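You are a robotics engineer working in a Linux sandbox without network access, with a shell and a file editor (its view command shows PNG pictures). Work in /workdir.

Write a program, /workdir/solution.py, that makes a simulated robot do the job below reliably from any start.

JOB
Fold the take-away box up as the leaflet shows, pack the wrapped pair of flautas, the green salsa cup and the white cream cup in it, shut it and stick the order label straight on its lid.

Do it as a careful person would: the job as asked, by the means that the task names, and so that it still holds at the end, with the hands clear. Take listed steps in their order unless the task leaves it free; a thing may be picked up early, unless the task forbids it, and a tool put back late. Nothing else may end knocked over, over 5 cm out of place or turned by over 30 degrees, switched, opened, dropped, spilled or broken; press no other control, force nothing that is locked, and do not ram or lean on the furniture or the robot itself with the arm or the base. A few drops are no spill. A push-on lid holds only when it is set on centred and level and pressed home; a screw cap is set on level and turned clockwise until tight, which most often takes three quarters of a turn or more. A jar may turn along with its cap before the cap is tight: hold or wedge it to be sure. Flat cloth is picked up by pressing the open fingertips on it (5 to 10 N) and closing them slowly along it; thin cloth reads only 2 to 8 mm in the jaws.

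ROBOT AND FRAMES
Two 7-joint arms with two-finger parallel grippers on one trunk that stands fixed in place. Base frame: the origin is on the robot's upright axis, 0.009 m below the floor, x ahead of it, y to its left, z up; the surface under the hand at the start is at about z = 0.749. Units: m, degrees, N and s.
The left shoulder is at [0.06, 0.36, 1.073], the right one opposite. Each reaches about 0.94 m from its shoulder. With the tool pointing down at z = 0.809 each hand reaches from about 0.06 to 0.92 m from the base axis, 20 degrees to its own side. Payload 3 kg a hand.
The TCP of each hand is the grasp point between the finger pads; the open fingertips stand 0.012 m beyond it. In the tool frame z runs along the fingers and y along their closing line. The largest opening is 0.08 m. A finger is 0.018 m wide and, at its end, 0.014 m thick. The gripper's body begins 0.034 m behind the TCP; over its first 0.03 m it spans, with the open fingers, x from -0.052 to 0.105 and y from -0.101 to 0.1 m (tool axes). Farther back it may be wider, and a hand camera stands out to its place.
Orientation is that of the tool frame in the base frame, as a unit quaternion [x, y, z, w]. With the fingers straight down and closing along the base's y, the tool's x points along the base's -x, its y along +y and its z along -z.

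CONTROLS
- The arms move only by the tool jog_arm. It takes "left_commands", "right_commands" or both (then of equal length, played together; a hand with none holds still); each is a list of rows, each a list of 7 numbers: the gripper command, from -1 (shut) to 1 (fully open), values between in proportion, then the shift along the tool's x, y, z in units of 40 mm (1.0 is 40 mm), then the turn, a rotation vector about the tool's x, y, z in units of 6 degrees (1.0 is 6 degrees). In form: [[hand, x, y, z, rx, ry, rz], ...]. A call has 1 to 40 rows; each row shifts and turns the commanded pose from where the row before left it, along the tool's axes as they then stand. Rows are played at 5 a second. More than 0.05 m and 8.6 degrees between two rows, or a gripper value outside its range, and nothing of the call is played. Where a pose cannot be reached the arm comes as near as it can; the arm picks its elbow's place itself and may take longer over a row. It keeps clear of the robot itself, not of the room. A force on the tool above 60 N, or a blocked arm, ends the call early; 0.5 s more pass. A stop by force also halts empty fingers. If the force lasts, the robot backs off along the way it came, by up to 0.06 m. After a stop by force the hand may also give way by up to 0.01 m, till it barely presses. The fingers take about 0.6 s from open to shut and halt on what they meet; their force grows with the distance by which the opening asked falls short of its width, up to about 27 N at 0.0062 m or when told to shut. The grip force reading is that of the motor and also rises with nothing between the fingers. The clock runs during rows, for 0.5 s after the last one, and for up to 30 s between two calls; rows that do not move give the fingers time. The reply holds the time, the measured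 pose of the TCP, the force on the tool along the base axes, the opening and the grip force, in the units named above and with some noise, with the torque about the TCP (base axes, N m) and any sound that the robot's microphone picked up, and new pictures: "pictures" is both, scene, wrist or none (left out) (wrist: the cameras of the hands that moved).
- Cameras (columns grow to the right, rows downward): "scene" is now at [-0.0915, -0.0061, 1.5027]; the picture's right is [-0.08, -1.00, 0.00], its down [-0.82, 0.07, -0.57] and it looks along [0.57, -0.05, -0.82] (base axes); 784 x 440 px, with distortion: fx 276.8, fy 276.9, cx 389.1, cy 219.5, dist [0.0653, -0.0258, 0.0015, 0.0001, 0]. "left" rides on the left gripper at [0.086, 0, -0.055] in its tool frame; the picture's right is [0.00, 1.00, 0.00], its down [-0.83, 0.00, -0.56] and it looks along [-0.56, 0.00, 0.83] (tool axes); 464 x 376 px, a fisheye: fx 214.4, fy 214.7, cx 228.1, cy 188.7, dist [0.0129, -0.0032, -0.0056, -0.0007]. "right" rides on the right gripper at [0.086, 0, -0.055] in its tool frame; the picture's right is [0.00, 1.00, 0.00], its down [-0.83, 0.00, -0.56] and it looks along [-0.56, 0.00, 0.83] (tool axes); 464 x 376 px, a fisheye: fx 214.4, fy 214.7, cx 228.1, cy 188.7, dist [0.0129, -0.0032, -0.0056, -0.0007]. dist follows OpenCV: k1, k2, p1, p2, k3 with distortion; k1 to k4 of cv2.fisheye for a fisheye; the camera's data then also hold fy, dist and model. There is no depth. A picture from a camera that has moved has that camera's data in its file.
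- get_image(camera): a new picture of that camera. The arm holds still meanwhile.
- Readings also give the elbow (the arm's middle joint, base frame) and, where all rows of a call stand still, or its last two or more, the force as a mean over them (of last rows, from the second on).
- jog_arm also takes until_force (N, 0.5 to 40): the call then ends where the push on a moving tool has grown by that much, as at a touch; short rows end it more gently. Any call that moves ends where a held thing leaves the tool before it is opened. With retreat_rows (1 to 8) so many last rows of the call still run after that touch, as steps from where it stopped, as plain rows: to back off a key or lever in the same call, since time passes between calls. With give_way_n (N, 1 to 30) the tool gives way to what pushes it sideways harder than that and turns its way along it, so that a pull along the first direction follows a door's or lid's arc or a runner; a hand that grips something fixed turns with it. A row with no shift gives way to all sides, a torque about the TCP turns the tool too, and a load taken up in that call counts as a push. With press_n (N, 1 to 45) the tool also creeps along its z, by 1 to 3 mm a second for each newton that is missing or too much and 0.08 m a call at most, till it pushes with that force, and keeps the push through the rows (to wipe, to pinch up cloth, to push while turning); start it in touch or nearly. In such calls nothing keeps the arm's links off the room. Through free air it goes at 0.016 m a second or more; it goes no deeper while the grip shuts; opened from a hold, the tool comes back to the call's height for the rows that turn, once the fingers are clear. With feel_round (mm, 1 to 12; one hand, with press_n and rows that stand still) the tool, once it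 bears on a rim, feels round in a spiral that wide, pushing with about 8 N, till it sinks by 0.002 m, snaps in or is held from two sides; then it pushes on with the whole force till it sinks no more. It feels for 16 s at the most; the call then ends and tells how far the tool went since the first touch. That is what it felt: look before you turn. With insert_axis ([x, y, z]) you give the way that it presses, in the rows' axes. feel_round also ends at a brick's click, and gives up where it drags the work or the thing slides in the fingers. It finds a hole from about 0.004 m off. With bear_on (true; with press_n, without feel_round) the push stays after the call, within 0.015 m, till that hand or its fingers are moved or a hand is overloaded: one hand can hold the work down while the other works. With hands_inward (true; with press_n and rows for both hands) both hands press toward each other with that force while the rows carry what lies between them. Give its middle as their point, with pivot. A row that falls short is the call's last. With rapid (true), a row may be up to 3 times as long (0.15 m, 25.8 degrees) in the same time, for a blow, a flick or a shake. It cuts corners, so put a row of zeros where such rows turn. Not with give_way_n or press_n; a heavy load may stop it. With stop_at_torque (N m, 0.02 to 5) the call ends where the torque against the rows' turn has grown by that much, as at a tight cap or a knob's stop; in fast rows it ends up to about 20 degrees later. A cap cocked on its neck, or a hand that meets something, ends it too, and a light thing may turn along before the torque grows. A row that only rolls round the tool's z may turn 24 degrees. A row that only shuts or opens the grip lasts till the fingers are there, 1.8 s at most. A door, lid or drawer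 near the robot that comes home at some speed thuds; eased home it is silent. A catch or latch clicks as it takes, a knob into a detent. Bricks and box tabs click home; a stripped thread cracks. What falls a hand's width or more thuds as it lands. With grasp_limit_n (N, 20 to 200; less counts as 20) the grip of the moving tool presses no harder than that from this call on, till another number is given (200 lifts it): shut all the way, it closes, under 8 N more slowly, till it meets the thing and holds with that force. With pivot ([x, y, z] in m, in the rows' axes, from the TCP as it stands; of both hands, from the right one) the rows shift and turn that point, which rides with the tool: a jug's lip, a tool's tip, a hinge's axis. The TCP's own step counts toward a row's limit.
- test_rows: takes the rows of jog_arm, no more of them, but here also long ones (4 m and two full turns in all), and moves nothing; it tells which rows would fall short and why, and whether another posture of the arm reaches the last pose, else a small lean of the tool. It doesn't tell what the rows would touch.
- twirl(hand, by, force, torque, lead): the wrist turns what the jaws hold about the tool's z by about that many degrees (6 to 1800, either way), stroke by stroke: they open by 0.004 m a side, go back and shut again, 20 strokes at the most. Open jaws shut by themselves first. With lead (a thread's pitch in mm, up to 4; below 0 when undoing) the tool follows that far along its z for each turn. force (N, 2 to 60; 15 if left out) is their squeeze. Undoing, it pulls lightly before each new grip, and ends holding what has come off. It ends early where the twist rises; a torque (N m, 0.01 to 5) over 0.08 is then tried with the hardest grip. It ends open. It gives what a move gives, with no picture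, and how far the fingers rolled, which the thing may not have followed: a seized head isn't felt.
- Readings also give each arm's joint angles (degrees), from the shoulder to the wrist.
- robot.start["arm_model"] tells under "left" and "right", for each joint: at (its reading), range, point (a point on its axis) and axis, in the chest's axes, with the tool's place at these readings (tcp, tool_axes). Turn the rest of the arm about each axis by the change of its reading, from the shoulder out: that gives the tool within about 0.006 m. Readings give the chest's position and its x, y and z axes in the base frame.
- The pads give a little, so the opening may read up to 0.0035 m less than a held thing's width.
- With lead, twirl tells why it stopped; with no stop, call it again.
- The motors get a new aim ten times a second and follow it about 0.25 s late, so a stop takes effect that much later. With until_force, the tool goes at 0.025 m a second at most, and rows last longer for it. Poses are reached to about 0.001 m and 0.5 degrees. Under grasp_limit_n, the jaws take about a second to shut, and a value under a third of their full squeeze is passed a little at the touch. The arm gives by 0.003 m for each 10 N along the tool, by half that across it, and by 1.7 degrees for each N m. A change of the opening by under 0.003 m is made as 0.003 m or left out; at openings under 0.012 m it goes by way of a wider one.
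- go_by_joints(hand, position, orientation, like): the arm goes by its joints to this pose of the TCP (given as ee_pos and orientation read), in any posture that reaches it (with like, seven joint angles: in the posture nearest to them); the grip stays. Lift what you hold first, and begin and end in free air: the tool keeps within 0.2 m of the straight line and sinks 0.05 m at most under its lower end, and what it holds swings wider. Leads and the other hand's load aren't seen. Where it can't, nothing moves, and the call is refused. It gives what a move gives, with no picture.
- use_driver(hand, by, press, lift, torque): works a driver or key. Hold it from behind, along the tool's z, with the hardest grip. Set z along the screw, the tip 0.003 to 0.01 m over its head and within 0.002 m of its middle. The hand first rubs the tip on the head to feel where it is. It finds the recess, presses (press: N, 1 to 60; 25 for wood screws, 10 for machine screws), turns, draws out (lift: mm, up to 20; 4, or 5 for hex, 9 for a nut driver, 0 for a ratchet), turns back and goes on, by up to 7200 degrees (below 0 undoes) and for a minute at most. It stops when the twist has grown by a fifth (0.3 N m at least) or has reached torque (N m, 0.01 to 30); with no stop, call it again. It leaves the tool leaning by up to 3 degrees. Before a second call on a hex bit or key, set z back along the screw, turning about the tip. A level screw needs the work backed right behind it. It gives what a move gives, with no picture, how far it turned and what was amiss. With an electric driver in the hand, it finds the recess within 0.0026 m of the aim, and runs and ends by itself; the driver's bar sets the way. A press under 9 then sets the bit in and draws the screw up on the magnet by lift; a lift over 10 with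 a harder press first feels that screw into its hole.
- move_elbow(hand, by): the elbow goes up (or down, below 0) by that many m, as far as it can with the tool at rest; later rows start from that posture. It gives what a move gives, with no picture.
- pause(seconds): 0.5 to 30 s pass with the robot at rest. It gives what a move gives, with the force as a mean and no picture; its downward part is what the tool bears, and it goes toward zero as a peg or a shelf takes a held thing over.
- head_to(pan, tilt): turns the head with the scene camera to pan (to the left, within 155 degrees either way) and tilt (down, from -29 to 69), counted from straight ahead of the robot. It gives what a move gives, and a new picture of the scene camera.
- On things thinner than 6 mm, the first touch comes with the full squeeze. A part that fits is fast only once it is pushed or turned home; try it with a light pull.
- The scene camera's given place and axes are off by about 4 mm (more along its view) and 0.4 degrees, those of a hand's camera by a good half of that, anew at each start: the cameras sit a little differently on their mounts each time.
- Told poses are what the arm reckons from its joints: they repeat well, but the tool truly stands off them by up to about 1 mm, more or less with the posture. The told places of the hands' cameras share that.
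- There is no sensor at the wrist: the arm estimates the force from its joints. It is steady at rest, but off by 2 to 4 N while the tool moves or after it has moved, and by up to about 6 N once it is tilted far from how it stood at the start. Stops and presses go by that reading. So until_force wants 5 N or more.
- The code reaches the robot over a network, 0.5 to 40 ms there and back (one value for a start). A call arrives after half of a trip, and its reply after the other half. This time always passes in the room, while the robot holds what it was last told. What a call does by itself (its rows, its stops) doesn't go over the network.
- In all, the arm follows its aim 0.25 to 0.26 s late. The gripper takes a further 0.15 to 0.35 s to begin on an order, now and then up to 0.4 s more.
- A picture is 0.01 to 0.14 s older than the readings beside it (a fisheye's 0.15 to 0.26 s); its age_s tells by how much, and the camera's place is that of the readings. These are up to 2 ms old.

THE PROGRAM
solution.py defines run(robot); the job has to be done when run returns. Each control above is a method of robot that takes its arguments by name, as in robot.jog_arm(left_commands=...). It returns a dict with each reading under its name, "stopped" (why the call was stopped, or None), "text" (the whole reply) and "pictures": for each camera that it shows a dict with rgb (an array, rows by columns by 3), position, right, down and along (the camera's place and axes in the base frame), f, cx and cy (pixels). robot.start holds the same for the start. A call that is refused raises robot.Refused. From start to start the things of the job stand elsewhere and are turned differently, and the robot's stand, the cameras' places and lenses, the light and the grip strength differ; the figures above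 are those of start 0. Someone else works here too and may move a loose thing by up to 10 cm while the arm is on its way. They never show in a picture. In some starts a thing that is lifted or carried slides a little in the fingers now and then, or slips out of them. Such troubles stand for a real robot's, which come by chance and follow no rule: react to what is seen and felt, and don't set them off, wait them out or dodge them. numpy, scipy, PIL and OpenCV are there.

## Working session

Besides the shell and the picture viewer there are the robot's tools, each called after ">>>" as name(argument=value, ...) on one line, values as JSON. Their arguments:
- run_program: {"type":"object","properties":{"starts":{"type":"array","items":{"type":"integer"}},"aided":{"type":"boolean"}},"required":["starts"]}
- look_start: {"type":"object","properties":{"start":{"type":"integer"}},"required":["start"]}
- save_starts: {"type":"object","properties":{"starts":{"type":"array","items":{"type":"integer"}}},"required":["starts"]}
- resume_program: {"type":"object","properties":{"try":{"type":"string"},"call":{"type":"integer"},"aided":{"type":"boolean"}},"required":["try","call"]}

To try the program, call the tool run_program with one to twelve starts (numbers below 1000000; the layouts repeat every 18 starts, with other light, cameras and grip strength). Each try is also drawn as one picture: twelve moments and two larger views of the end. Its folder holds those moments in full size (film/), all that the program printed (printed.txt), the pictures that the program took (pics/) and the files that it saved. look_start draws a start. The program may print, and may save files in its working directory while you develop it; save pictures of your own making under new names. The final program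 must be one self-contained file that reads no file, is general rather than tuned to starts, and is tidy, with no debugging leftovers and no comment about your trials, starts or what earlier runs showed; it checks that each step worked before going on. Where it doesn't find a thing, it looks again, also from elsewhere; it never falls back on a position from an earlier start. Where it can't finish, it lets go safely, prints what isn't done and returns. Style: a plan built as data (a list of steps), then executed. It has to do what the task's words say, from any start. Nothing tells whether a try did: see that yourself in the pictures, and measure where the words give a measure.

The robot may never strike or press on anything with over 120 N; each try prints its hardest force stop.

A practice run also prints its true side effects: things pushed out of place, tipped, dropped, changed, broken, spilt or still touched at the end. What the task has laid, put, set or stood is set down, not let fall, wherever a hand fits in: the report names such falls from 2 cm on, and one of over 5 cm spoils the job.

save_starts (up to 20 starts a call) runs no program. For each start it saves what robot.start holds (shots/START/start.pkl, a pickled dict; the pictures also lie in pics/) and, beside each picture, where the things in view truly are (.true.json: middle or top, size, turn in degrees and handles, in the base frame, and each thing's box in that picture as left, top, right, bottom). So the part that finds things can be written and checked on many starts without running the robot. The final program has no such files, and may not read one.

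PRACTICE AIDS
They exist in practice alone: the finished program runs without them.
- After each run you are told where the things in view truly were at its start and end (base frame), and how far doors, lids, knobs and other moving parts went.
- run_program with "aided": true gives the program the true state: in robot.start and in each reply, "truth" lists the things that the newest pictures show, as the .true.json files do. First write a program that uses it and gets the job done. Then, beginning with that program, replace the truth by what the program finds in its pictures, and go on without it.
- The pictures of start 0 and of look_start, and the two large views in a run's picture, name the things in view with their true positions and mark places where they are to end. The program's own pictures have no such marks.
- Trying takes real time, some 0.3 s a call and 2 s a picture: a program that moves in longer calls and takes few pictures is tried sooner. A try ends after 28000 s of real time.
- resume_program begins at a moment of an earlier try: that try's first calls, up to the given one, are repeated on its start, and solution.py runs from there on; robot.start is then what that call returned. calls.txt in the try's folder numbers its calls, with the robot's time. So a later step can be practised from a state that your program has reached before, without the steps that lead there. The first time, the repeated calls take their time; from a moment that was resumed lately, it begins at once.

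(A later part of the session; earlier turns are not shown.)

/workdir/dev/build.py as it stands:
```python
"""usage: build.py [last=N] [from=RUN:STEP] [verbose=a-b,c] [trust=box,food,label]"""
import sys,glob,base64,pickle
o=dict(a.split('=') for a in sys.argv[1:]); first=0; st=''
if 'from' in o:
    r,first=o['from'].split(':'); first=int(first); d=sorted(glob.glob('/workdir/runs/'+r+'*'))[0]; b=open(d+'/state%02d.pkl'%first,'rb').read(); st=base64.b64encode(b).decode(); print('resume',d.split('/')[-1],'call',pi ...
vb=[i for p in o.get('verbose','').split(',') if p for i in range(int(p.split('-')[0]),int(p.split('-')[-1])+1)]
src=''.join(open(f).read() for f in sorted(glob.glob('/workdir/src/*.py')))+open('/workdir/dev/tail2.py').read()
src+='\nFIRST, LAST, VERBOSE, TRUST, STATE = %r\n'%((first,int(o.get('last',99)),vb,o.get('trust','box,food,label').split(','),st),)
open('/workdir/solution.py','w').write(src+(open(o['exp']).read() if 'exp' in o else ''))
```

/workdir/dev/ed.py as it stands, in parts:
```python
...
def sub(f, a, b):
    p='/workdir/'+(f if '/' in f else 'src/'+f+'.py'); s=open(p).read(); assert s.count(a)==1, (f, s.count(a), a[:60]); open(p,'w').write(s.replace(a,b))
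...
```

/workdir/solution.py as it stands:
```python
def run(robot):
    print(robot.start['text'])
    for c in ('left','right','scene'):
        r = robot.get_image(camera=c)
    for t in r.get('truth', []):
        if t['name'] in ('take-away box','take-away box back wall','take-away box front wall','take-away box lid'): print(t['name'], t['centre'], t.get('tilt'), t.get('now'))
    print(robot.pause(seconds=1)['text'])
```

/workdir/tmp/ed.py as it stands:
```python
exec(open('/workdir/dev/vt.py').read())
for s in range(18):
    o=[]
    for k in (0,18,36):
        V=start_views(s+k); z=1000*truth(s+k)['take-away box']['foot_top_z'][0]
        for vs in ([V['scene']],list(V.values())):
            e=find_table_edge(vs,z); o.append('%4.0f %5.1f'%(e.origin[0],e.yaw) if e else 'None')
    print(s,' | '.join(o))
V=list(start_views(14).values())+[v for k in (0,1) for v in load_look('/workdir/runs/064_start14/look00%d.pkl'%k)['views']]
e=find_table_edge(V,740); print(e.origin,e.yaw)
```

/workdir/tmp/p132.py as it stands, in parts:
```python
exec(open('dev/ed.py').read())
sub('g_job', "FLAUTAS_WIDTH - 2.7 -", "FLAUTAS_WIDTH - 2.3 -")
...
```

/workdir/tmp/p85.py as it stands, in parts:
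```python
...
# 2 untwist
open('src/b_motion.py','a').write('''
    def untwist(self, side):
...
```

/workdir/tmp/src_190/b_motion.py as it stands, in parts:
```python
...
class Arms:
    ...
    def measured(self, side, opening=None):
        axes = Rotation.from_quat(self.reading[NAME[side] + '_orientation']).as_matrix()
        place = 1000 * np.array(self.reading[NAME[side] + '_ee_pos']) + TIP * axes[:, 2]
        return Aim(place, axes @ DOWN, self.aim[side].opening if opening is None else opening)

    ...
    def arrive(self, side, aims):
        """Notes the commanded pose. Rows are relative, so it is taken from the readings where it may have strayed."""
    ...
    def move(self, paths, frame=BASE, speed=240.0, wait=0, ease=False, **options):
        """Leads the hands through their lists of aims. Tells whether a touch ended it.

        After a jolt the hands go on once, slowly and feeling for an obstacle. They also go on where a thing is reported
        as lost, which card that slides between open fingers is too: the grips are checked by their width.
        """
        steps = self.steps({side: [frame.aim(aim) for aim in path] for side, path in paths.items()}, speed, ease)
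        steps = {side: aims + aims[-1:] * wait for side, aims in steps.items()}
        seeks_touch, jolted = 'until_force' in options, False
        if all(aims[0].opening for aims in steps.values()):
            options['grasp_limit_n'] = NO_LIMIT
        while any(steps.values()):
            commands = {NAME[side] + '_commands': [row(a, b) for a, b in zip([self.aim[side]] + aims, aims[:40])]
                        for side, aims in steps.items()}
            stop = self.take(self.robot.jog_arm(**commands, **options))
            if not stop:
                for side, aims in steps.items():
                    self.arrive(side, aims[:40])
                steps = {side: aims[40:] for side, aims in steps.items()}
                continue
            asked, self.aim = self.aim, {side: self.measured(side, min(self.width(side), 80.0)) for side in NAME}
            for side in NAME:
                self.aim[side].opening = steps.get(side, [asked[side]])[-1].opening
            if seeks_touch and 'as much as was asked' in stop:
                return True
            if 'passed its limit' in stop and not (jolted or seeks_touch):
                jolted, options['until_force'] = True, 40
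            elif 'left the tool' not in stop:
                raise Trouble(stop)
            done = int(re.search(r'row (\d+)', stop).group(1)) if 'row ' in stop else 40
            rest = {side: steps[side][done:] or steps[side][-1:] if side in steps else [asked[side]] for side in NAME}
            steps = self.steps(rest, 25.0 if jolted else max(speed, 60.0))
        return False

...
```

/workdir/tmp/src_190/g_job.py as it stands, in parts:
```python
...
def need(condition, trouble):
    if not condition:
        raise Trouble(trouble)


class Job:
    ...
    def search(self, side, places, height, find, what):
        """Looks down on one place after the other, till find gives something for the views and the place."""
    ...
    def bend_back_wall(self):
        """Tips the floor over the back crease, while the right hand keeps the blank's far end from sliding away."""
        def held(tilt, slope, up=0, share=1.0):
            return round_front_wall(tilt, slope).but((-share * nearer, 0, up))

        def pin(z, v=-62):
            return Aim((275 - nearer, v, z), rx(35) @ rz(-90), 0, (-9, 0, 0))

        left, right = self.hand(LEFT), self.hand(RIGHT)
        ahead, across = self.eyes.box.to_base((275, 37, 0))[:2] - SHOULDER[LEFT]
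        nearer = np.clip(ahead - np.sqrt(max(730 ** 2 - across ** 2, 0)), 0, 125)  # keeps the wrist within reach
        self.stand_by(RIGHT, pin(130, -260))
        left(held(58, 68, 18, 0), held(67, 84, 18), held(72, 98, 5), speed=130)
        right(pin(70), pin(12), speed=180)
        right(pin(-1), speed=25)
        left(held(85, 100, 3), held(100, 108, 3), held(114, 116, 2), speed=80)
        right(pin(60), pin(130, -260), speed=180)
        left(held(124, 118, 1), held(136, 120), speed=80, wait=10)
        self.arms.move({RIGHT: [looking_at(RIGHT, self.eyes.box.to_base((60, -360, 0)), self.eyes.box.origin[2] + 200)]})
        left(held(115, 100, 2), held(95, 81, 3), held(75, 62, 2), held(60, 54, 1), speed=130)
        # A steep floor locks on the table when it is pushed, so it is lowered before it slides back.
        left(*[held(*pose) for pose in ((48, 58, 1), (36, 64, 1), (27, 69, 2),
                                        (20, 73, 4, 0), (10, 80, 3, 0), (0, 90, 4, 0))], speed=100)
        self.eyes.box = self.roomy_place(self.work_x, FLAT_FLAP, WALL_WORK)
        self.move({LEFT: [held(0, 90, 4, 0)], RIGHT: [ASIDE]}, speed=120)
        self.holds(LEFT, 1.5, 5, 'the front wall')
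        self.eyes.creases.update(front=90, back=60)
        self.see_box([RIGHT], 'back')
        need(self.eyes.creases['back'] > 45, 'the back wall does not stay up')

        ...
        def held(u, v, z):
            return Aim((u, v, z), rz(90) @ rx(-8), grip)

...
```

```bash
cd /workdir && sed -n 400,816p src/g_job.py
```

```text
        hand(free, wait=3)
        need(self.arms.width(side) > 20, f'the {NAME[side]} hand does not open')
        hand(free.but((-3, 0, 60)), speed=120)
        self.stand_by(side, ASIDE)

    def fold_wing(self, side):
        hand = self.hand(side)
        hand(at_wing(40, -190, 140), at_wing(88, -160), speed=200)
        hand(at_wing(86, -127), speed=80)
        hand(*[at_wing(*spot) for spot in ((55, -123), (40, -109), (27, -90), (18, -75), (23, -61), (26, -57))],
             speed=50, wait=32)
        hand(at_wing(15, -80), at_wing(15, -150, 115), speed=100)
        self.stand_by(side, ASIDE)
        self.eyes.creases[f'{NAME[side]} wing'] = 82
        self.see_box([side], 'lid', f'{NAME[side]} wing')
        need(self.eyes.creases[f'{NAME[side]} wing'] > 65, 'the wing does not stay in')

    def fold_tuck(self):
        """Bends the tuck flap while it swings the lid back, out of the way of the packing hand."""
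        hand, lid = self.hand(LEFT), self.eyes.creases['lid'] - 1
        hand(round_tuck(lid, 0, 50).but((0, -160, 50)), round_tuck(lid, 0, 50).but(back=50))
        hand(round_tuck(lid, 0, 50), speed=80)
        self.pinch(LEFT, round_tuck(lid, 0), 'the tuck flap')
        hand(*[round_tuck(*pose) for pose in ((-15, 15), (-30, 35), (-45, 55), (-60, 75), (-75, 95), (-90, 112), (-102, 125))],
             speed=70, wait=14)
        hand(round_tuck(-88, 108), round_tuck(-74, 90), round_tuck(-60, 72), speed=80)
        hand(round_tuck(-60, 72, 30), wait=3)
        hand(round_tuck(-60, 72, 30).but(back=50), speed=100)
        self.stand_by(LEFT, BESIDE_LID)
        self.eyes.creases.update(lid=-59, tuck=70)
        self.see_box([LEFT], 'lid', 'tuck')
        need(self.eyes.creases['lid'] < -45 and self.eyes.creases['tuck'] > 45, 'the lid does not stay back')

    def raise_lid(self):
        hand, start = self.hand(LEFT), self.eyes.creases['lid'] - 10
        hand(upright(60, -200, 230, 60, 20), behind_lid(start).but((12, 0, 120)))
        hand(behind_lid(start).but((12, 0, 0)), speed=100)
        hand(*map(behind_lid, np.linspace(start, 0, 6)), speed=80, wait=10)
        hand(behind_lid(-15), behind_lid(-30), behind_lid(-45), behind_lid(-45).but((0, 0, 80)), speed=120)
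        self.stand_by(LEFT, BESIDE_LID)
        self.eyes.creases['lid'] = -24
        self.see_box([LEFT], 'lid', 'tuck')
        need(self.eyes.creases['lid'] > -40, 'the lid does not stay up')

    def lower_lid(self):
        """Sets the fingers astride the lid's front crease and leads the wings in. A held wall would catch them."""
        hand, lid, tuck = self.hand(LEFT), self.eyes.creases['lid'], self.eyes.creases['tuck']
        above = on_tuck(lid, tuck, 51, 62, 13.5).but((14, 0, 16))
        hand(above.but((0, 0, 30)))
        hand(above, on_tuck(lid + 3, 90, 51, 62, 13.5), on_tuck(lid + 8, 112, 51, 62, 13.5), speed=60)
        hand(on_tuck(-8, 114, 39, 55), astride_lid_crease(-3, 112, 24, 39), speed=40, ease=True, wait=2)
        hand(astride_lid_crease(-3, 112, 34), speed=40, ease=True)
        self.unclamp(RIGHT)
        jammed = hand(*[astride_lid_crease(*pose) for pose in LOWERING], speed=25, ease=True, until_force=40)
        need(not jammed, 'the wings do not go in')
        self.eyes.creases.update({'lid': 42, 'tuck': 106, 'back': 90, 'left wing': 88, 'right wing': 88})
        self.astride = True

    def bear_on_wall(self):
        """The right hand presses on the top of the side wall, out of the lid's way."""
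        hand = self.hand(RIGHT)
        hand(on_wall_top(130, 70), on_wall_top(80))
        need(hand(on_wall_top(58), speed=15, until_force=8), 'the right hand misses the wall')
        hand(self.here(RIGHT).but((0, 0, -2.5)), wait=1)
        self.arms.move({RIGHT: [self.arms.measured(RIGHT).but((0, -1, -5))]}, wait=1)
        self.holder = RIGHT

    def leave_wall(self):
        if self.holder:
            self.holder = None
            self.stand_by(RIGHT, self.here(RIGHT).but((0, -6, 30)), on_wall_top(130, 70), ASIDE)

    def hold_down(self):
        """Holds the box down. If it slid while it was free, the left fingers ease the tuck flap and take it anew."""
        before = self.eyes.box
        self.leave_wall()
        self.stand_by(RIGHT, ASIDE)
        self.see_box([RIGHT], 'lid', 'tuck')
        self.bear_on_wall()
        if self.astride and before.from_base(self.eyes.box.origin)[0] > 4:
            with suppress(Trouble):
                self.eyes.find_box(self.eyes.look('right'), 'lid', 'tuck')
            self.hand(LEFT)(*[astride_lid_crease(*pose) for pose in EASING], speed=25, ease=True)

    def see_lid(self):
        """Tells the angles of the lid and the tuck flap."""
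        here = self.here(LEFT)
        self.stand_by(LEFT, here.but((0, 0, BESIDE_LID.place[2] - here.place[2])), BESIDE_LID)
        self.eyes.find_lid(self.eyes.look('left', 'right'))
        return self.eyes.creases['lid'], self.eyes.creases['tuck']

    def tuck_in(self, lid):
        """The hand, astride the lid's front crease, keeps the tuck flap bent till it is inside the front wall."""
        hand = self.hand(LEFT)
        way = [astride_lid_crease(*pose) for pose in LOWERING + BENDING if pose[0] >= min(lid, 50)]
        need(not hand(*way, speed=25, ease=True, wait=1, until_force=30), 'the lid does not go down')
        jammed = hand(*[astride_lid_crease(*pose) for pose in TUCKING], speed=25, ease=True, until_force=20)
        need(not jammed and self.arms.force(LEFT)[2] < 19, 'the tuck flap does not go in')
        hand(astride_lid_crease(74, 109, 66, 26), on_lid(76, 66, -3, 80), speed=25, ease=True)

    def take_lid_anew(self):
        """Lets a lid that did not shut come to rest, sets both hands back and tucks the flap in if it is out."""
        self.leave_wall()
        hand, (lid, tuck) = self.hand(LEFT), self.see_lid()
        self.bear_on_wall()
        if lid < 60:
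            start = astride_lid_crease(lid, tuck, 30)
            hand(start.but(back=70), start.but(back=20), speed=150)
            hand(start, astride_lid_crease(lid + 4, 100, 50), speed=35, ease=True)
            self.tuck_in(lid + 9)
        else:
            hand(*[on_lid(lid, 66, -3, 80).but((0, 0, up)) for up in (70, 15)], speed=150)

    def shut_lid(self):
        hand = self.hand(LEFT)
        if self.astride:
            self.tuck_in(LOWERING[-1][0])
        else:
            self.take_lid_anew()
        jammed = hand(*[on_lid(lid, 65, lean, 80) for lid, lean in ((81, 4), (85, 14), (91, 24))],
                      speed=25, wait=2, until_force=30)
        hand(on_lid(91, 65, 24, 80).but((0, 0, 40)), speed=40)
        need(not jammed, 'the lid does not go down')
        need(self.see_lid()[0] > 80, 'the lid springs open')
        self.eyes.creases.update({'lid': 90, 'tuck': 90, 'left wing': 90, 'right wing': 90})
        self.leave_wall()

    def check_lid(self):
        """Presses the lid home again if it stands open."""
        hand = self.hand(LEFT)
        for _ in range(3):
            self.stand_by(LEFT, OVER_LID)
            self.see_box(NAME, 'lid')
            if self.eyes.creases['lid'] > 87:
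                return
            hand(upright(-30, -70, 130, 0, 90))
            hand(upright(-30, -70, 63, 0, 90), speed=25, wait=3, until_force=25)
            hand(upright(-30, -70, 130, 0, 90), speed=40)
        need(self.eyes.creases['lid'] > 80, 'the lid does not stay shut')

    # ---- the food

    def see_food(self, name, views, place, reach=190):
        """Finds a piece of food near a place, on the board or beside it."""
        eyes, table = self.eyes, self.eyes.box.origin[2]
        frame = eyes.find_food(views, name, (*place[:2], table + BOARD), reach)
        if frame and eyes.depth_on_board(frame.origin) < -15:
            frame = eyes.find_food(views, name, (*frame.origin[:2], table), 20)
        eyes.food[name] = frame or eyes.food[name]
        return frame

    def see_packed(self, name, u, v):
        """Looks for a piece of food near that place in the box. Gives its place there."""
        eyes = self.eyes
        for aim in (upright(-10, 0, 115, 80, 90), upright(0, 0, 130, 80))[::1 if name == FLAUTAS else -1]:
            self.hand(LEFT)(aim, speed=150)
            frame = eyes.find_food(eyes.look('left'), name, eyes.box.to_base((u, v, CARD)), 50 if name == FLAUTAS else 28)
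            if frame:
                return eyes.box.from_base(frame.origin)
        raise Trouble(f'no {name} to be seen in the box')

    def note_packed(self, name, u, v):
        self.see_packed(name, u, v)
        del self.eyes.food[name]
        self.slips = 0

    def grip_yaw(self, name):
        food = self.eyes.food
        if name == FLAUTAS:
            return wrap(food[name].yaw + 60, 180) - 60
        others = np.array([frame.origin for other, frame in food.items() if other != name] + [self.eyes.box.origin])

        def room(yaw):
            fingers = Frame(*food[name].origin, yaw).to_base([(0, -50, 0), (0, 50, 0)])
            return min(np.linalg.norm(fingers[:, None] - others, axis=2).min(), 65) - abs(yaw + 30) / 20

        return max(range(-120, 61, 10), key=room)

    def hover_over(self, name, opening):
        """Comes down over a piece of food, following it if it is moved. Gives the views of it where it lies."""
        def all_food(views, place):
            return {other: self.see_food(other, views, place) for other in eyes.food}[name]

        eyes, heights, views = self.eyes, [110, 40], []
        places = [eyes.food[name].origin, eyes.box.to_base((0, 200, 0)), *round_about(eyes.board.mean(0))]
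        self.search(LEFT, places, 190, all_food, name)
        for _ in range(8):
            old = eyes.food[name]
            self.hand(LEFT, Frame(*old.origin, self.grip_yaw(name)))(upright(0, 0, heights[0], opening), speed=140)
            views += eyes.look('left')
            new = self.see_food(name, views[-1:], old.origin, 130) or self.see_food(name, views[-1:], old.origin, 20)
            need(new, f'the {name} is no longer to be seen')
            moved = np.linalg.norm(new.origin - old.origin) + abs(wrap(new.yaw - old.yaw, 180)) / 2
            views = views if moved < 5 else views[-1:]
            heights = heights[1:] if moved < (20 if heights[0] > 50 else 5) else heights
            if not heights:
                return views
        raise Trouble(f'the {name} does not lie still')

    def grip_frame(self, name):
        """A frame under a piece of food, turned as the hovering hand is."""
        return Frame(*self.eyes.food[name].origin, lean_and_yaw(self.arms.aim[LEFT].attitude, LEFT)[1])

    def reach_round(self, spot, width):
        """Lowers the open fingers on both sides of a piece of food."""
        hand = self.hand(LEFT, spot)
        hand(upright(0, 0, 36, width + 17), speed=100, wait=1)
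        need(not hand(upright(0, 0, 8, width + 17), speed=25, until_force=8), 'a finger landed on something')
        return hand

    def draw_flautas_clear(self):
        """Draws the flautas away from cups that leave a finger no room at their middle. Tells whether it did."""
        def room(along):
            return np.hypot(np.maximum(np.abs(cups[:, 0] - along) - 9, 0), np.abs(cups[:, 1]) - 48).min()

        middle = self.grip_frame(FLAUTAS)
        cups = middle.from_base([self.eyes.food[name].origin for name in (SALSA, CREAM)])
        nearest = min(cups, key=np.linalg.norm)[1]
        way = nearest - 90 * np.sign(nearest)
        if room(0) > 35 or self.eyes.depth_on_board(middle.to_base((0, way, 0))) < 20:
            return False
        along = max(range(-50, 51, 2), key=lambda along: min(room(along), 38) - abs(along) / 50)
        hand = self.reach_round(Frame(*middle.to_base((along, 0, 0)), middle.yaw), FLAUTAS_WIDTH)
        hand(upright(0, 0, 8, FLAUTAS_WIDTH + 5), wait=2)
        hand(upright(0, -way, 8, FLAUTAS_WIDTH + 5), speed=25)
        hand(upright(0, -way, 8, FLAUTAS_WIDTH + 17), wait=2)
        hand(upright(0, -way, 80, FLAUTAS_WIDTH + 17), speed=80)
        return True

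    def close_softly(self, hand, aim):
        """Closes the left hand to about the aim's opening, without a hard squeeze. Gives the opening that was asked.

        The jaws go by whole millimetres from where they stand, and shut hard on a thing if their step ends short of
        the opening asked. So the widest order that still makes them take a step is found first, in free air.
        """
        start, extra = self.arms.width(LEFT), 0.2
        for more in (0.32, 0.16, 0.08, 0.04, 0.02):
            hand(aim.but(opening=start - 6 + extra + more))
            extra += more * (self.arms.width(LEFT) < start - 5.5)
            hand(aim.but(opening=start))
        opening = start - round(start - aim.opening) + extra - 0.03
        hand(aim.but(opening=opening), wait=4)
        return opening

    def pick_flautas(self):
        """The soft flautas are gripped no tighter than it takes to feel them."""
        self.hover_over(FLAUTAS, 70)
        if self.draw_flautas_clear():
            self.hover_over(FLAUTAS, 70)
        spot = self.grip_frame(FLAUTAS)
        hand = self.reach_round(spot, FLAUTAS_WIDTH)
        for tighter in range(7):
            grip = self.close_softly(hand, upright(0, 0, 8, FLAUTAS_WIDTH - 2.3 - min(self.slips, 2) / 2 - tighter))
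            if self.arms.squeeze(LEFT) > 1.2:
                break
            hand(upright(0, 0, 8, FLAUTAS_WIDTH + 17), wait=2)
        else:
            raise Trouble('the flautas were not felt')
        self.load = Load(grip, spot)
        hand(upright(0, 0, 20, grip), speed=30)
        hand(upright(0, 0, 100, grip), speed=100)

    def pick_cup(self, name):
        """The thin cup is not squeezed: the fingers close round its narrow foot, and it hangs by its rim."""
        self.cup_width = width = self.eyes.measure_cup(self.hover_over(name, 80), self.eyes.food[name])
        spot = self.grip_frame(name)
        hand = self.reach_round(spot, width)
        hand(upright(0, 0, -10, width + 17), speed=10, until_force=6)
        spot.origin[2] = self.arms.measured(LEFT).place[2]
        grip = self.close_softly(hand, upright(0, 0, 1, width - 3.6 - min(self.slips, 2)))
        self.load = Load(grip, spot)
        hand(upright(0, 0, 9, grip), speed=20)
        hand(upright(0, 0, 105, grip), speed=100)
        if self.eyes.find_food(self.eyes.look('left'), name, spot.origin, 15):
            hand(upright(0, 0, 36, grip), speed=100)
            hand(upright(0, 0, 36, 80), wait=3)
            self.load, self.slips = None, self.slips + 1
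            raise Trouble(f'the {name} did not come along')

    def pack_flautas(self):
        """Lays the flautas midway between the side walls, since the lid's wings have to pass their ends."""
        def held(u, v, z):
            return Aim((u, v, z), rz(90) @ rx(-8), grip)

        if not self.load:
            self.pick_flautas()
        eyes, hand, grip = self.eyes, self.hand(LEFT), self.load.grip
        hand(held(-30, -170, 115), held(-20, 0, 110), speed=150)
        need(not self.box_moved([RIGHT]), 'the box has been moved')
        slip = eyes.find_held_flautas(eyes.look('left'), Frame(*eyes.box.to_base((-20, 0, 115)), eyes.box.yaw))
        if slip is None:
            self.load, self.slips = None, self.slips + 1
            raise Trouble('the flautas are not in the fingers')
        hand(held(0, slip, 72), held(0, slip, 38), speed=60)
        hand(held(0, slip, 26), speed=20)
        self.load = None
        hand(held(0, slip, 26).but(opening=FLAUTAS_WIDTH + 8), wait=4)
        hand(held(-4, slip, 80).but(opening=FLAUTAS_WIDTH + 8), speed=80)
        self.note_packed(FLAUTAS, 0, 0)

    def push_flautas(self):
        """A finger pushes the flautas to the back wall, while the right hand holds the box down."""
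        left, right = self.hand(LEFT), self.hand(RIGHT)
        self.stand_by(RIGHT, ASIDE)
        self.see_box([RIGHT])
        v = -np.clip(self.see_packed(FLAUTAS, 0, 0)[1], -20, 30)
        right(on_side_wall(130).but((0, -70, 0)), on_side_wall(80))
        right(on_side_wall(56), speed=15, until_force=8)
        right(self.here(RIGHT).but((0, 0, -2)), wait=1)
        left(upright(-90, v, 90, 80, 90), speed=120)
        left(upright(-90, v, 30, 80, 90), speed=70)
        left(upright(-90, v, 20, 80, 90), upright(-46, v, 20, 80, 90), speed=30)
        left(upright(-56, v, 20, 80, 90), upright(-56, v, 100, 80, 90), speed=80)
        self.stand_by(RIGHT, on_side_wall(90), on_side_wall(130).but((0, -70, 0)), ASIDE)
        self.see_box([RIGHT])
        need(self.see_packed(FLAUTAS, 20, 0)[0] > 24, 'the flautas leave no room for the cups')
        left(upright(-30, -200, 150, 80, 90))

    def pack_cup(self, name, side):
        """Sets a cup down on that side of the box. The hand leans a little, so that its palm clears the wall."""
        def leaning(z, lean, opening):
            return Aim((CUP_ROW, -34 * side, z), rx(-lean * side), opening)

        if not self.load:
            self.pick_cup(name)
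        hand, width, grip = self.hand(LEFT), self.cup_width, self.load.grip
        hand(upright(-30, -200, 108, grip), upright(CUP_ROW, -30 * side, 100, grip), speed=150)
        need(not self.box_moved([RIGHT]), 'the box has been moved')
        hand(upright(CUP_ROW, -30 * side, 40, grip), speed=60)
        hand(leaning(12.5, 9, grip), speed=20, until_force=8)
        z = self.here(LEFT).place[2]
        need(z < 20, f'something is in the way of the {name}')
        self.load = None
        hand(leaning(z, 9, width + 7), wait=4)
        hand(leaning(z - 2.3, 10, width + 7), speed=20)  # the lower finger dips clear of the rim
        hand(leaning(z - 2.3, 10, width + 14), wait=2)
        hand(leaning(z, 10, width + 14).but(back=5), wait=40)  # a rim that still hangs on a finger gets time to slide off
        hand(leaning(z, 10, width + 14).but(back=28), speed=10)
        hand(self.here(LEFT).but((0, 0, 60)), speed=100)
        self.note_packed(name, CUP_ROW, 32 * side)
        hand(upright(-30, -200, 150, 80))

    def push_salsa(self):
        """The fingers push the salsa cup on to the right, to make room for the other cup."""
        hand, end = self.hand(LEFT), 58.5 - self.cup_width
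        start = -self.see_packed(SALSA, CUP_ROW, -40)[1] - 57
        hand(upright(CUP_ROW, start, 100, 13), upright(CUP_ROW, start, 40, 13), speed=80, wait=1)
        need(not hand(upright(CUP_ROW, start, 22, 13), speed=25, until_force=8), 'there is no room beside the salsa cup')
        hand(upright(CUP_ROW, end, 22, 13), speed=35)
        hand(upright(CUP_ROW, end - 12, 22, 13), upright(CUP_ROW, end - 12, 100, 13), speed=60)
        need(self.see_packed(SALSA, CUP_ROW, -50)[1] < -44, 'the salsa cup leaves no room for the other one')
        hand(upright(-30, -200, 150, 80))

    # ---- the label

    def take_label(self):
        """Peels the label off its feeder, holds it over the lid and sees how it hangs in the fingers."""
        eyes, shown = self.eyes, round_label((-35, -60, 120))
        eyes.label = self.search(RIGHT, round_about(eyes.label.origin), FEEDER_HEIGHT + 110, eyes.find_label, 'label')
        hand, corner = self.hand(RIGHT, eyes.label), round_label((-48, -26, 0), 32, opening=40)
        hand(Aim((-80, -50, 35), rx(30), 40), corner.but((-5, -30, 0)), speed=150)
        hand(corner, speed=50)
        hand(corner.but(opening=0), wait=6)
        hand(corner.but((52, 0, 112), opening=0), speed=40)
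        self.box_moved([LEFT])
        self.move({RIGHT: [round_label((0, -240, 190), 15), shown.but((0, 0, 65))], LEFT: [OVER_LID]}, speed=120)
        self.hand(RIGHT)(shown, speed=50)
        self.hand(LEFT)(upright(75, 30, 150, 80, 170), speed=120)
        grip = Frame(*eyes.box.to_base(shown.place), eyes.box.yaw)
        hang = eyes.find_held_label(eyes.look('left'), grip)
        need(hang, 'the label is not in the fingers')
        self.label_slip = grip.from_base(hang.origin)[0], hang.yaw - grip.yaw

    def lay_label(self):
        """The label's drooping far end is set on the lid and pinned there, then the right fingers slide off it."""
        def held(u, roll, opening=0):
            return round_label((u - ahead, -59.5 - abs(turn), 110), 0, roll, opening).turned(rz(turn), (-41, -60, 0))

        def pin(z):
            return upright(47, 36, z, 36, 170)

        left, right = self.hand(LEFT), self.hand(RIGHT)
        ahead, askew = self.label_slip
        turn = -askew - 1.4  # the sagging label turns to the left as it lies down
        right(held(-41, 0), held(-41, 6), held(-41, 12), held(-41, 18), held(-38, 18), speed=30)
        left(pin(100), speed=80)
        left(pin(72), speed=40)
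        left(pin(63), speed=15, wait=3)
        right(held(-38, 18, 24), wait=4)
        right(held(-82, 18, 24), speed=20)
        right(held(-95, 10, 24).but((0, -60, 55)), ASIDE, speed=150)
        left(pin(72), speed=10)
        self.see_laid_label()

    def see_laid_label(self):
        eyes = self.eyes
        for aim in (upright(0, 20, 150, 80, 180), upright(0, 20, 150, 80, 90), upright(0, 20, 150, 80)):
            self.hand(LEFT)(aim, speed=120)
            self.see_box(NAME, 'lid')
            eyes.label = eyes.fit_label(eyes.look('left'), Frame(*eyes.box.to_base((0, -36, LID_TOP)), eyes.box.yaw))
            if eyes.label:
                return
        raise Trouble('the label is not on the lid')

    def press_label(self):
        """Dabs the label down along its middle, then along its edges."""
        eyes, hand = self.eyes, self.hand(LEFT)
        u0, v0, _ = eyes.box.from_base(eyes.label.origin)
        for opening, places in ((0, (47, 28, 9, -9, -28, -47)), (36, (-47, -28, -9, 9, 28, 47, -35))):
            hand(upright(u0 + places[0], -v0, 90, opening), speed=150)
            for u in places:
                hand(upright(u0 + u, -v0, 76, opening), speed=80)
                hand(upright(u0 + u, -v0, 61 + u / 40, opening), speed=20, wait=1)
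                hand(upright(u0 + u, -v0, 76, opening), speed=20)
        hand(upright(0, -40, 150, 80), speed=120)
        self.see_laid_label()
        need(abs(eyes.label.yaw - eyes.box.yaw) < 6, 'the label is not straight')
```

```bash
cd /workdir && cat dev/ed.py && python - <<'EOF'
exec(open('dev/ed.py').read())
sub('b_motion', """            if not stop:
                for side, aims in steps.items():
                    self.arrive(side, aims[:40])
                steps = {side: aims[40:] for side, aims in steps.items()}
                continue
""", """            if not stop:
                short = re.search(r'out of reach.*?row (\\d+)', self.reading['text'])
                done = int(short.group(1)) if short else 40
                for side, aims in steps.items():
                    self.arrive(side, aims[:done])
                steps = {side: aims[done:] for side, aims in steps.items()}
                if short:  # a row out of reach ends the call; the hands cut that corner, more widely each time
                    cut = 2 * cut + 2
                    steps = self.steps({side: aims[cut:] for side, aims in steps.items()}, speed)
                continue
""")
sub('b_motion', "seeks_touch, jolted = 'until_force' in options, False", "seeks_touch, jolted, cut = 'until_force' in options, False, 0")
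sub('g_job', "held(95, 81, 3), held(75, 62, 2), held(60, 54, 1), speed=130)", "held(95, 83, 3), held(75, 70, 2), held(60, 65, 1), speed=130)")
sub('g_job', """((48, 58, 1), (36, 64, 1), (27, 69, 2),
                                        (20, 73, 4, 0), (10, 80, 3, 0), (0, 90, 4, 0))], speed=100)
""", """((48, 68, 1), (36, 72, 1), (27, 76, 2),
                                        (20, 78, 4, 0), (10, 83, 3, 0), (0, 90, 4, 0))], speed=100)
        need(self.arms.measured(LEFT).place[2] < self.eyes.box.origin[2] + 70, 'the floor does not come down')
""")
EOF
python dev/build.py last=8 verbose=7-8 trust=
```

```text
import re
def sub(f, a, b):
    p='/workdir/'+(f if '/' in f else 'src/'+f+'.py'); s=open(p).read(); assert s.count(a)==1, (f, s.count(a), a[:60]); open(p,'w').write(s.replace(a,b))
def meth(f, name, new):
    """replace a whole def (any indent)"""
    p='/workdir/src/'+f+'.py'; s=open(p).read()
    m=re.search(r'^( *)def %s\(.*\n(?:(?:\1 .*)?\n)*?(?=\n*(?:\Z|(?!\1 |\n)))'%name, s, re.M); assert m, name
    open(p,'w').write(s[:m.start()]+new.lstrip('\n')+s[m.end():])
```

>>> run_program(starts=[157,166,164], aided=true)

```text
start 157: the program ran to its end; ended at 191 s after 138 calls; force stops 0; side effects: order box right side is still touched; order box right inner is still touched; picture: runs/195_start157/film.png
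truly, at the start (base frame, m): take-away box middle [0.533, 0.114, 0.746], turned -134.0 degrees; wrapped pair of flautas middle [0.5, 0.517, 0.765], turned -22.0 degrees; take-away box inside top [0.536, 0.111, 0.748], turned -134.0 degrees; green salsa cup middle [0.428, 0.447, 0.765], turned -22.0 degrees; white cream cup middle [0.502, 0.417, 0.765], turned -22.0 degrees; order label middle [0.533, -0.37, 0.82], turned -63.0 degrees; take-away box back wall middle [0.6, 0.05, 0.746], turned to -0.0 degrees (shut 90.0, open 0.0); take-away box right back ear middle [0.515, -0.038, 0.746], turned to 0.0 degrees (shut 90.0, open 0.0); take-away box right outer wall middle [0.443, 0.02, 0.746], turned to 0.0 degrees (shut 90.0, open 0.0); take-away box lid middle [0.666, -0.013, 0.746], turned to 0.0 degrees (shut 90.0, open 0.0); take-away box right lid wing middle [0.591, -0.094, 0.746], turned to 0.0 degrees (shut 90.0, open 0.0); take-away box right wall top middle [0.419, -0.006, 0.746], turned to 0.0 degrees (shut 90.0, open 0.0); take-away box right inner wall middle [0.396, -0.03, 0.746], turned to 0.0 degrees (shut 90.0, open 0.0); take-away box left back ear middle [0.684, 0.139, 0.746], turned to 0.0 degrees (shut 90.0, open 0.0); take-away box front wall middle [0.466, 0.178, 0.746], turned to 0.0 degrees (shut 90.0, open 0.0); take-away box right front ear middle [0.382, 0.088, 0.746], turned to -0.0 degrees (shut 90.0, open 0.0)
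truly, at the end (base frame, m): take-away box middle [0.453, -0.018, 0.747], turned -90.0 degrees; wrapped pair of flautas middle [0.5, 0.517, 0.765], turned -22.0 degrees; take-away box inside top [0.457, -0.018, 0.749], turned -90.0 degrees; green salsa cup middle [0.428, 0.447, 0.765], turned -22.0 degrees; white cream cup middle [0.502, 0.417, 0.765], turned -22.0 degrees; order label middle [0.533, -0.37, 0.82], turned -63.0 degrees; take-away box right front ear middle [0.419, -0.114, 0.778], turned to 89.5 degrees (shut 90.0, open 0.0); take-away box right inner wall middle [0.454, -0.11, 0.779], turned to 89.9 degrees (shut 90.0, open 0.0); take-away box right outer wall middle [0.454, -0.117, 0.779], turned to 89.6 degrees (shut 90.0, open 0.0); take-away box right wall top middle [0.454, -0.113, 0.81], turned to 90.6 degrees (shut 90.0, open 0.0); take-away box right back ear middle [0.489, -0.113, 0.778], turned to 89.5 degrees (shut 90.0, open 0.0); take-away box front wall middle [0.392, -0.019, 0.779], turned to 89.4 degrees (shut 90.0, open 0.0); take-away box right lid wing middle [0.521, -0.128, 0.87], turned to -0.4 degrees (shut 90.0, open 0.0); take-away box back wall middle [0.516, -0.018, 0.778], turned to 87.8 degrees (shut 90.0, open 0.0); take-away box left inner wall middle [0.452, 0.181, 0.749], turned to 1.2 degrees (shut 90.0, open 0.0); take-away box left front ear middle [0.391, 0.104, 0.778], turned to -0.0 degrees (shut 90.0, open 0.0)
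truly, parts that move: take-away box back wall turns from 90 (shut) to 0 (open) degrees: -0 at the start, -0 to 135.3 on the way, 87.8 at the end; take-away box right back ear turns from 90 (shut) to 0 (open) degrees: 0 at the start, 0 to 129.9 on the way, 89.5 at the end; take-away box right outer wall turns from 90 (shut) to 0 (open) degrees: 0 at the start, 0 to 90.9 on the way, 89.6 at the end; take-away box lid turns from 90 (shut) to 0 (open) degrees: 0 at the start, 0 to 4.6 on the way, 0.5 at the end; take-away box right lid wing turns from 90 (shut) to 0 (open) degrees: 0 at the start, -0.4 to 0.1 on the way, -0.4 at the end; take-away box right wall top turns from 90 (shut) to 0 (open) degrees: 0 at the start, 0 to 99.3 on the way, 90.6 at the end; take-away box right inner wall turns from 90 (shut) to 0 (open) degrees: 0 at the start, 0 to 107.5 on the way, 89.9 at the end; take-away box left back ear turns from 90 (shut) to 0 (open) degrees: 0 at the start, 0 to 0.1 on the way, 0.1 at the end

start 166: the program ran to its end; ended at 181 s after 135 calls; force stops 0; side effects: order box right side is still touched; order box right inner is still touched; picture: runs/195_start166/film.png
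truly, at the start (base frame, m): take-away box middle [0.425, -0.015, 0.746], turned -76.0 degrees; wrapped pair of flautas middle [0.558, 0.384, 0.766], turned -82.0 degrees; take-away box inside top [0.429, -0.014, 0.747], turned -76.0 degrees; green salsa cup middle [0.46, 0.411, 0.765], turned -82.0 degrees; white cream cup middle [0.47, 0.332, 0.765], turned -82.0 degrees; order label middle [0.485, -0.372, 0.819], turned -89.0 degrees; take-away box right back ear middle [0.544, -0.112, 0.746], turned to 0.0 degrees (shut 90.0, open 0.0); take-away box back wall middle [0.516, 0.007, 0.746], turned to -0.0 degrees (shut 90.0, open 0.0); take-away box right lid wing middle [0.632, -0.078, 0.746], turned to 0.0 degrees (shut 90.0, open 0.0); take-away box right outer wall middle [0.456, -0.141, 0.746], turned to 0.0 degrees (shut 90.0, open 0.0); take-away box lid middle [0.604, 0.029, 0.746], turned to -0.0 degrees (shut 90.0, open 0.0); take-away box right wall top middle [0.465, -0.175, 0.746], turned to 0.0 degrees (shut 90.0, open 0.0); take-away box right inner wall middle [0.473, -0.209, 0.746], turned to 0.0 degrees (shut 90.0, open 0.0); take-away box right front ear middle [0.365, -0.156, 0.746], turned to -0.0 degrees (shut 90.0, open 0.0); take-away box left back ear middle [0.485, 0.126, 0.746], turned to 0.0 degrees (shut 90.0, open 0.0); take-away box tuck flap middle [0.689, 0.05, 0.746], turned to -0.0 degrees (shut 90.0, open 0.0)
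truly, at the end (base frame, m): take-away box middle [0.445, -0.019, 0.747], turned -90.0 degrees; wrapped pair of flautas middle [0.558, 0.384, 0.766], turned -82.0 degrees; take-away box inside top [0.449, -0.019, 0.748], turned -90.0 degrees; green salsa cup middle [0.46, 0.411, 0.765], turned -82.0 degrees; order label middle [0.485, -0.372, 0.819], turned -89.0 degrees; take-away box right front ear middle [0.411, -0.114, 0.778], turned to 89.6 degrees (shut 90.0, open 0.0); take-away box right inner wall middle [0.446, -0.111, 0.779], turned to 96.9 degrees (shut 90.0, open 0.0); take-away box right outer wall middle [0.446, -0.117, 0.778], turned to 89.7 degrees (shut 90.0, open 0.0); take-away box right wall top middle [0.446, -0.114, 0.81], turned to 83.5 degrees (shut 90.0, open 0.0); take-away box right back ear middle [0.481, -0.114, 0.778], turned to 89.5 degrees (shut 90.0, open 0.0); take-away box front wall middle [0.383, -0.019, 0.779], turned to 89.2 degrees (shut 90.0, open 0.0); take-away box back wall middle [0.508, -0.019, 0.777], turned to 87.6 degrees (shut 90.0, open 0.0); take-away box left front ear middle [0.383, 0.103, 0.777], turned to 0.0 degrees (shut 90.0, open 0.0); take-away box left inner wall middle [0.444, 0.18, 0.748], turned to 1.2 degrees (shut 90.0, open 0.0); take-away box left wall top middle [0.444, 0.146, 0.747], turned to 1.2 degrees (shut 90.0, open 0.0); take-away box left lid wing middle [0.513, 0.092, 0.869], turned to 0.4 degrees (shut 90.0, open 0.0)
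truly, parts that move: take-away box right back ear turns from 90 (shut) to 0 (open) degrees: 0 at the start, 0 to 128.9 on the way, 89.5 at the end; take-away box back wall turns from 90 (shut) to 0 (open) degrees: -0 at the start, -0 to 131.4 on the way, 87.6 at the end; take-away box right lid wing turns from 90 (shut) to 0 (open) degrees: 0 at the start, 0 to 0.1 on the way, 0.1 at the end; take-away box right outer wall turns from 90 (shut) to 0 (open) degrees: 0 at the start, 0 to 90.6 on the way, 89.7 at the end; take-away box lid turns from 90 (shut) to 0 (open) degrees: -0 at the start, -0 to 6.5 on the way, 0.5 at the end; take-away box right wall top turns from 90 (shut) to 0 (open) degrees: 0 at the start, 0 to 85.4 on the way, 83.5 at the end; take-away box right inner wall turns from 90 (shut) to 0 (open) degrees: 0 at the start, 0 to 120.3 on the way, 96.9 at the end; take-away box right front ear turns from 90 (shut) to 0 (open) degrees: -0 at the start, -0 to 138.5 on the way, 89.6 at the end

start 164: the program ran to its end; ended at 192 s after 139 calls; force stops 0; side effects: order box right side is still touched; order box right inner is still touched; picture: runs/195_start164/film.png
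truly, at the start (base frame, m): take-away box middle [0.484, -0.249, 0.751], turned -120.0 degrees; wrapped pair of flautas middle [0.453, 0.158, 0.77], turned 64.0 degrees; take-away box inside top [0.487, -0.251, 0.753], turned -120.0 degrees; green salsa cup middle [0.526, 0.074, 0.769], turned 64.0 degrees; white cream cup middle [0.563, 0.151, 0.769], turned 64.0 degrees; order label middle [0.526, -0.589, 0.825], turned -68.0 degrees; take-away box right outer wall middle [0.418, -0.361, 0.751], turned to 0.0 degrees (shut 90.0, open 0.0); take-away box right wall top middle [0.4, -0.391, 0.751], turned to 0.0 degrees (shut 90.0, open 0.0); take-away box right front ear middle [0.343, -0.308, 0.751], turned to -0.0 degrees (shut 90.0, open 0.0); take-away box right back ear middle [0.501, -0.401, 0.751], turned to 0.0 degrees (shut 90.0, open 0.0); take-away box right inner wall middle [0.383, -0.42, 0.751], turned to 0.0 degrees (shut 90.0, open 0.0); take-away box front wall middle [0.404, -0.202, 0.751], turned to 0.0 degrees (shut 90.0, open 0.0); take-away box back wall middle [0.564, -0.296, 0.751], turned to -0.0 degrees (shut 90.0, open 0.0); pink prep board middle [0.506, 0.132, 0.754], turned 64.0 degrees; take-away box right lid wing middle [0.588, -0.438, 0.751], turned to 0.0 degrees (shut 90.0, open 0.0); take-away box lid middle [0.643, -0.342, 0.751], turned to 0.0 degrees (shut 90.0, open 0.0)
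truly, at the end (base frame, m): take-away box middle [0.449, -0.281, 0.751], turned -90.0 degrees; wrapped pair of flautas middle [0.453, 0.158, 0.77], turned 64.0 degrees; take-away box inside top [0.453, -0.281, 0.753], turned -90.0 degrees; green salsa cup middle [0.526, 0.074, 0.769], turned 64.0 degrees; order label middle [0.526, -0.589, 0.825], turned -68.0 degrees; take-away box right front ear middle [0.415, -0.376, 0.782], turned to 89.6 degrees (shut 90.0, open 0.0); take-away box right inner wall middle [0.449, -0.373, 0.784], turned to 95.3 degrees (shut 90.0, open 0.0); take-away box right outer wall middle [0.449, -0.379, 0.783], turned to 89.7 degrees (shut 90.0, open 0.0); take-away box right wall top middle [0.449, -0.376, 0.815], turned to 85.1 degrees (shut 90.0, open 0.0); take-away box front wall middle [0.387, -0.281, 0.783], turned to 90.0 degrees (shut 90.0, open 0.0); take-away box right lid wing middle [0.512, -0.391, 0.875], turned to -1.0 degrees (shut 90.0, open 0.0); take-away box back wall middle [0.51, -0.281, 0.783], turned to 89.5 degrees (shut 90.0, open 0.0); take-away box left inner wall middle [0.449, -0.082, 0.754], turned to 1.2 degrees (shut 90.0, open 0.0); take-away box left front ear middle [0.387, -0.158, 0.782], turned to 0.0 degrees (shut 90.0, open 0.0); take-away box left wall top middle [0.449, -0.116, 0.752], turned to 1.2 degrees (shut 90.0, open 0.0); take-away box lid middle [0.511, -0.281, 0.874], turned to -0.2 degrees (shut 90.0, open 0.0)
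truly, parts that move: take-away box right outer wall turns from 90 (shut) to 0 (open) degrees: 0 at the start, 0 to 91.1 on the way, 89.7 at the end; take-away box right wall top turns from 90 (shut) to 0 (open) degrees: 0 at the start, 0 to 99.5 on the way, 85.1 at the end; take-away box right front ear turns from 90 (shut) to 0 (open) degrees: -0 at the start, -0 to 142.5 on the way, 89.6 at the end; take-away box right back ear turns from 90 (shut) to 0 (open) degrees: 0 at the start, 0 to 128.3 on the way, 89.5 at the end; take-away box right inner wall turns from 90 (shut) to 0 (open) degrees: 0 at the start, 0 to 108.9 on the way, 95.3 at the end; take-away box front wall turns from 90 (shut) to 0 (open) degrees: 0 at the start, -11.4 to 90 on the way, 90 at the end; take-away box back wall turns from 90 (shut) to 0 (open) degrees: -0 at the start, -0 to 130.9 on the way, 89.5 at the end; take-away box right lid wing turns from 90 (shut) to 0 (open) degrees: 0 at the start, -1 to 0.1 on the way, -1 at the end
```

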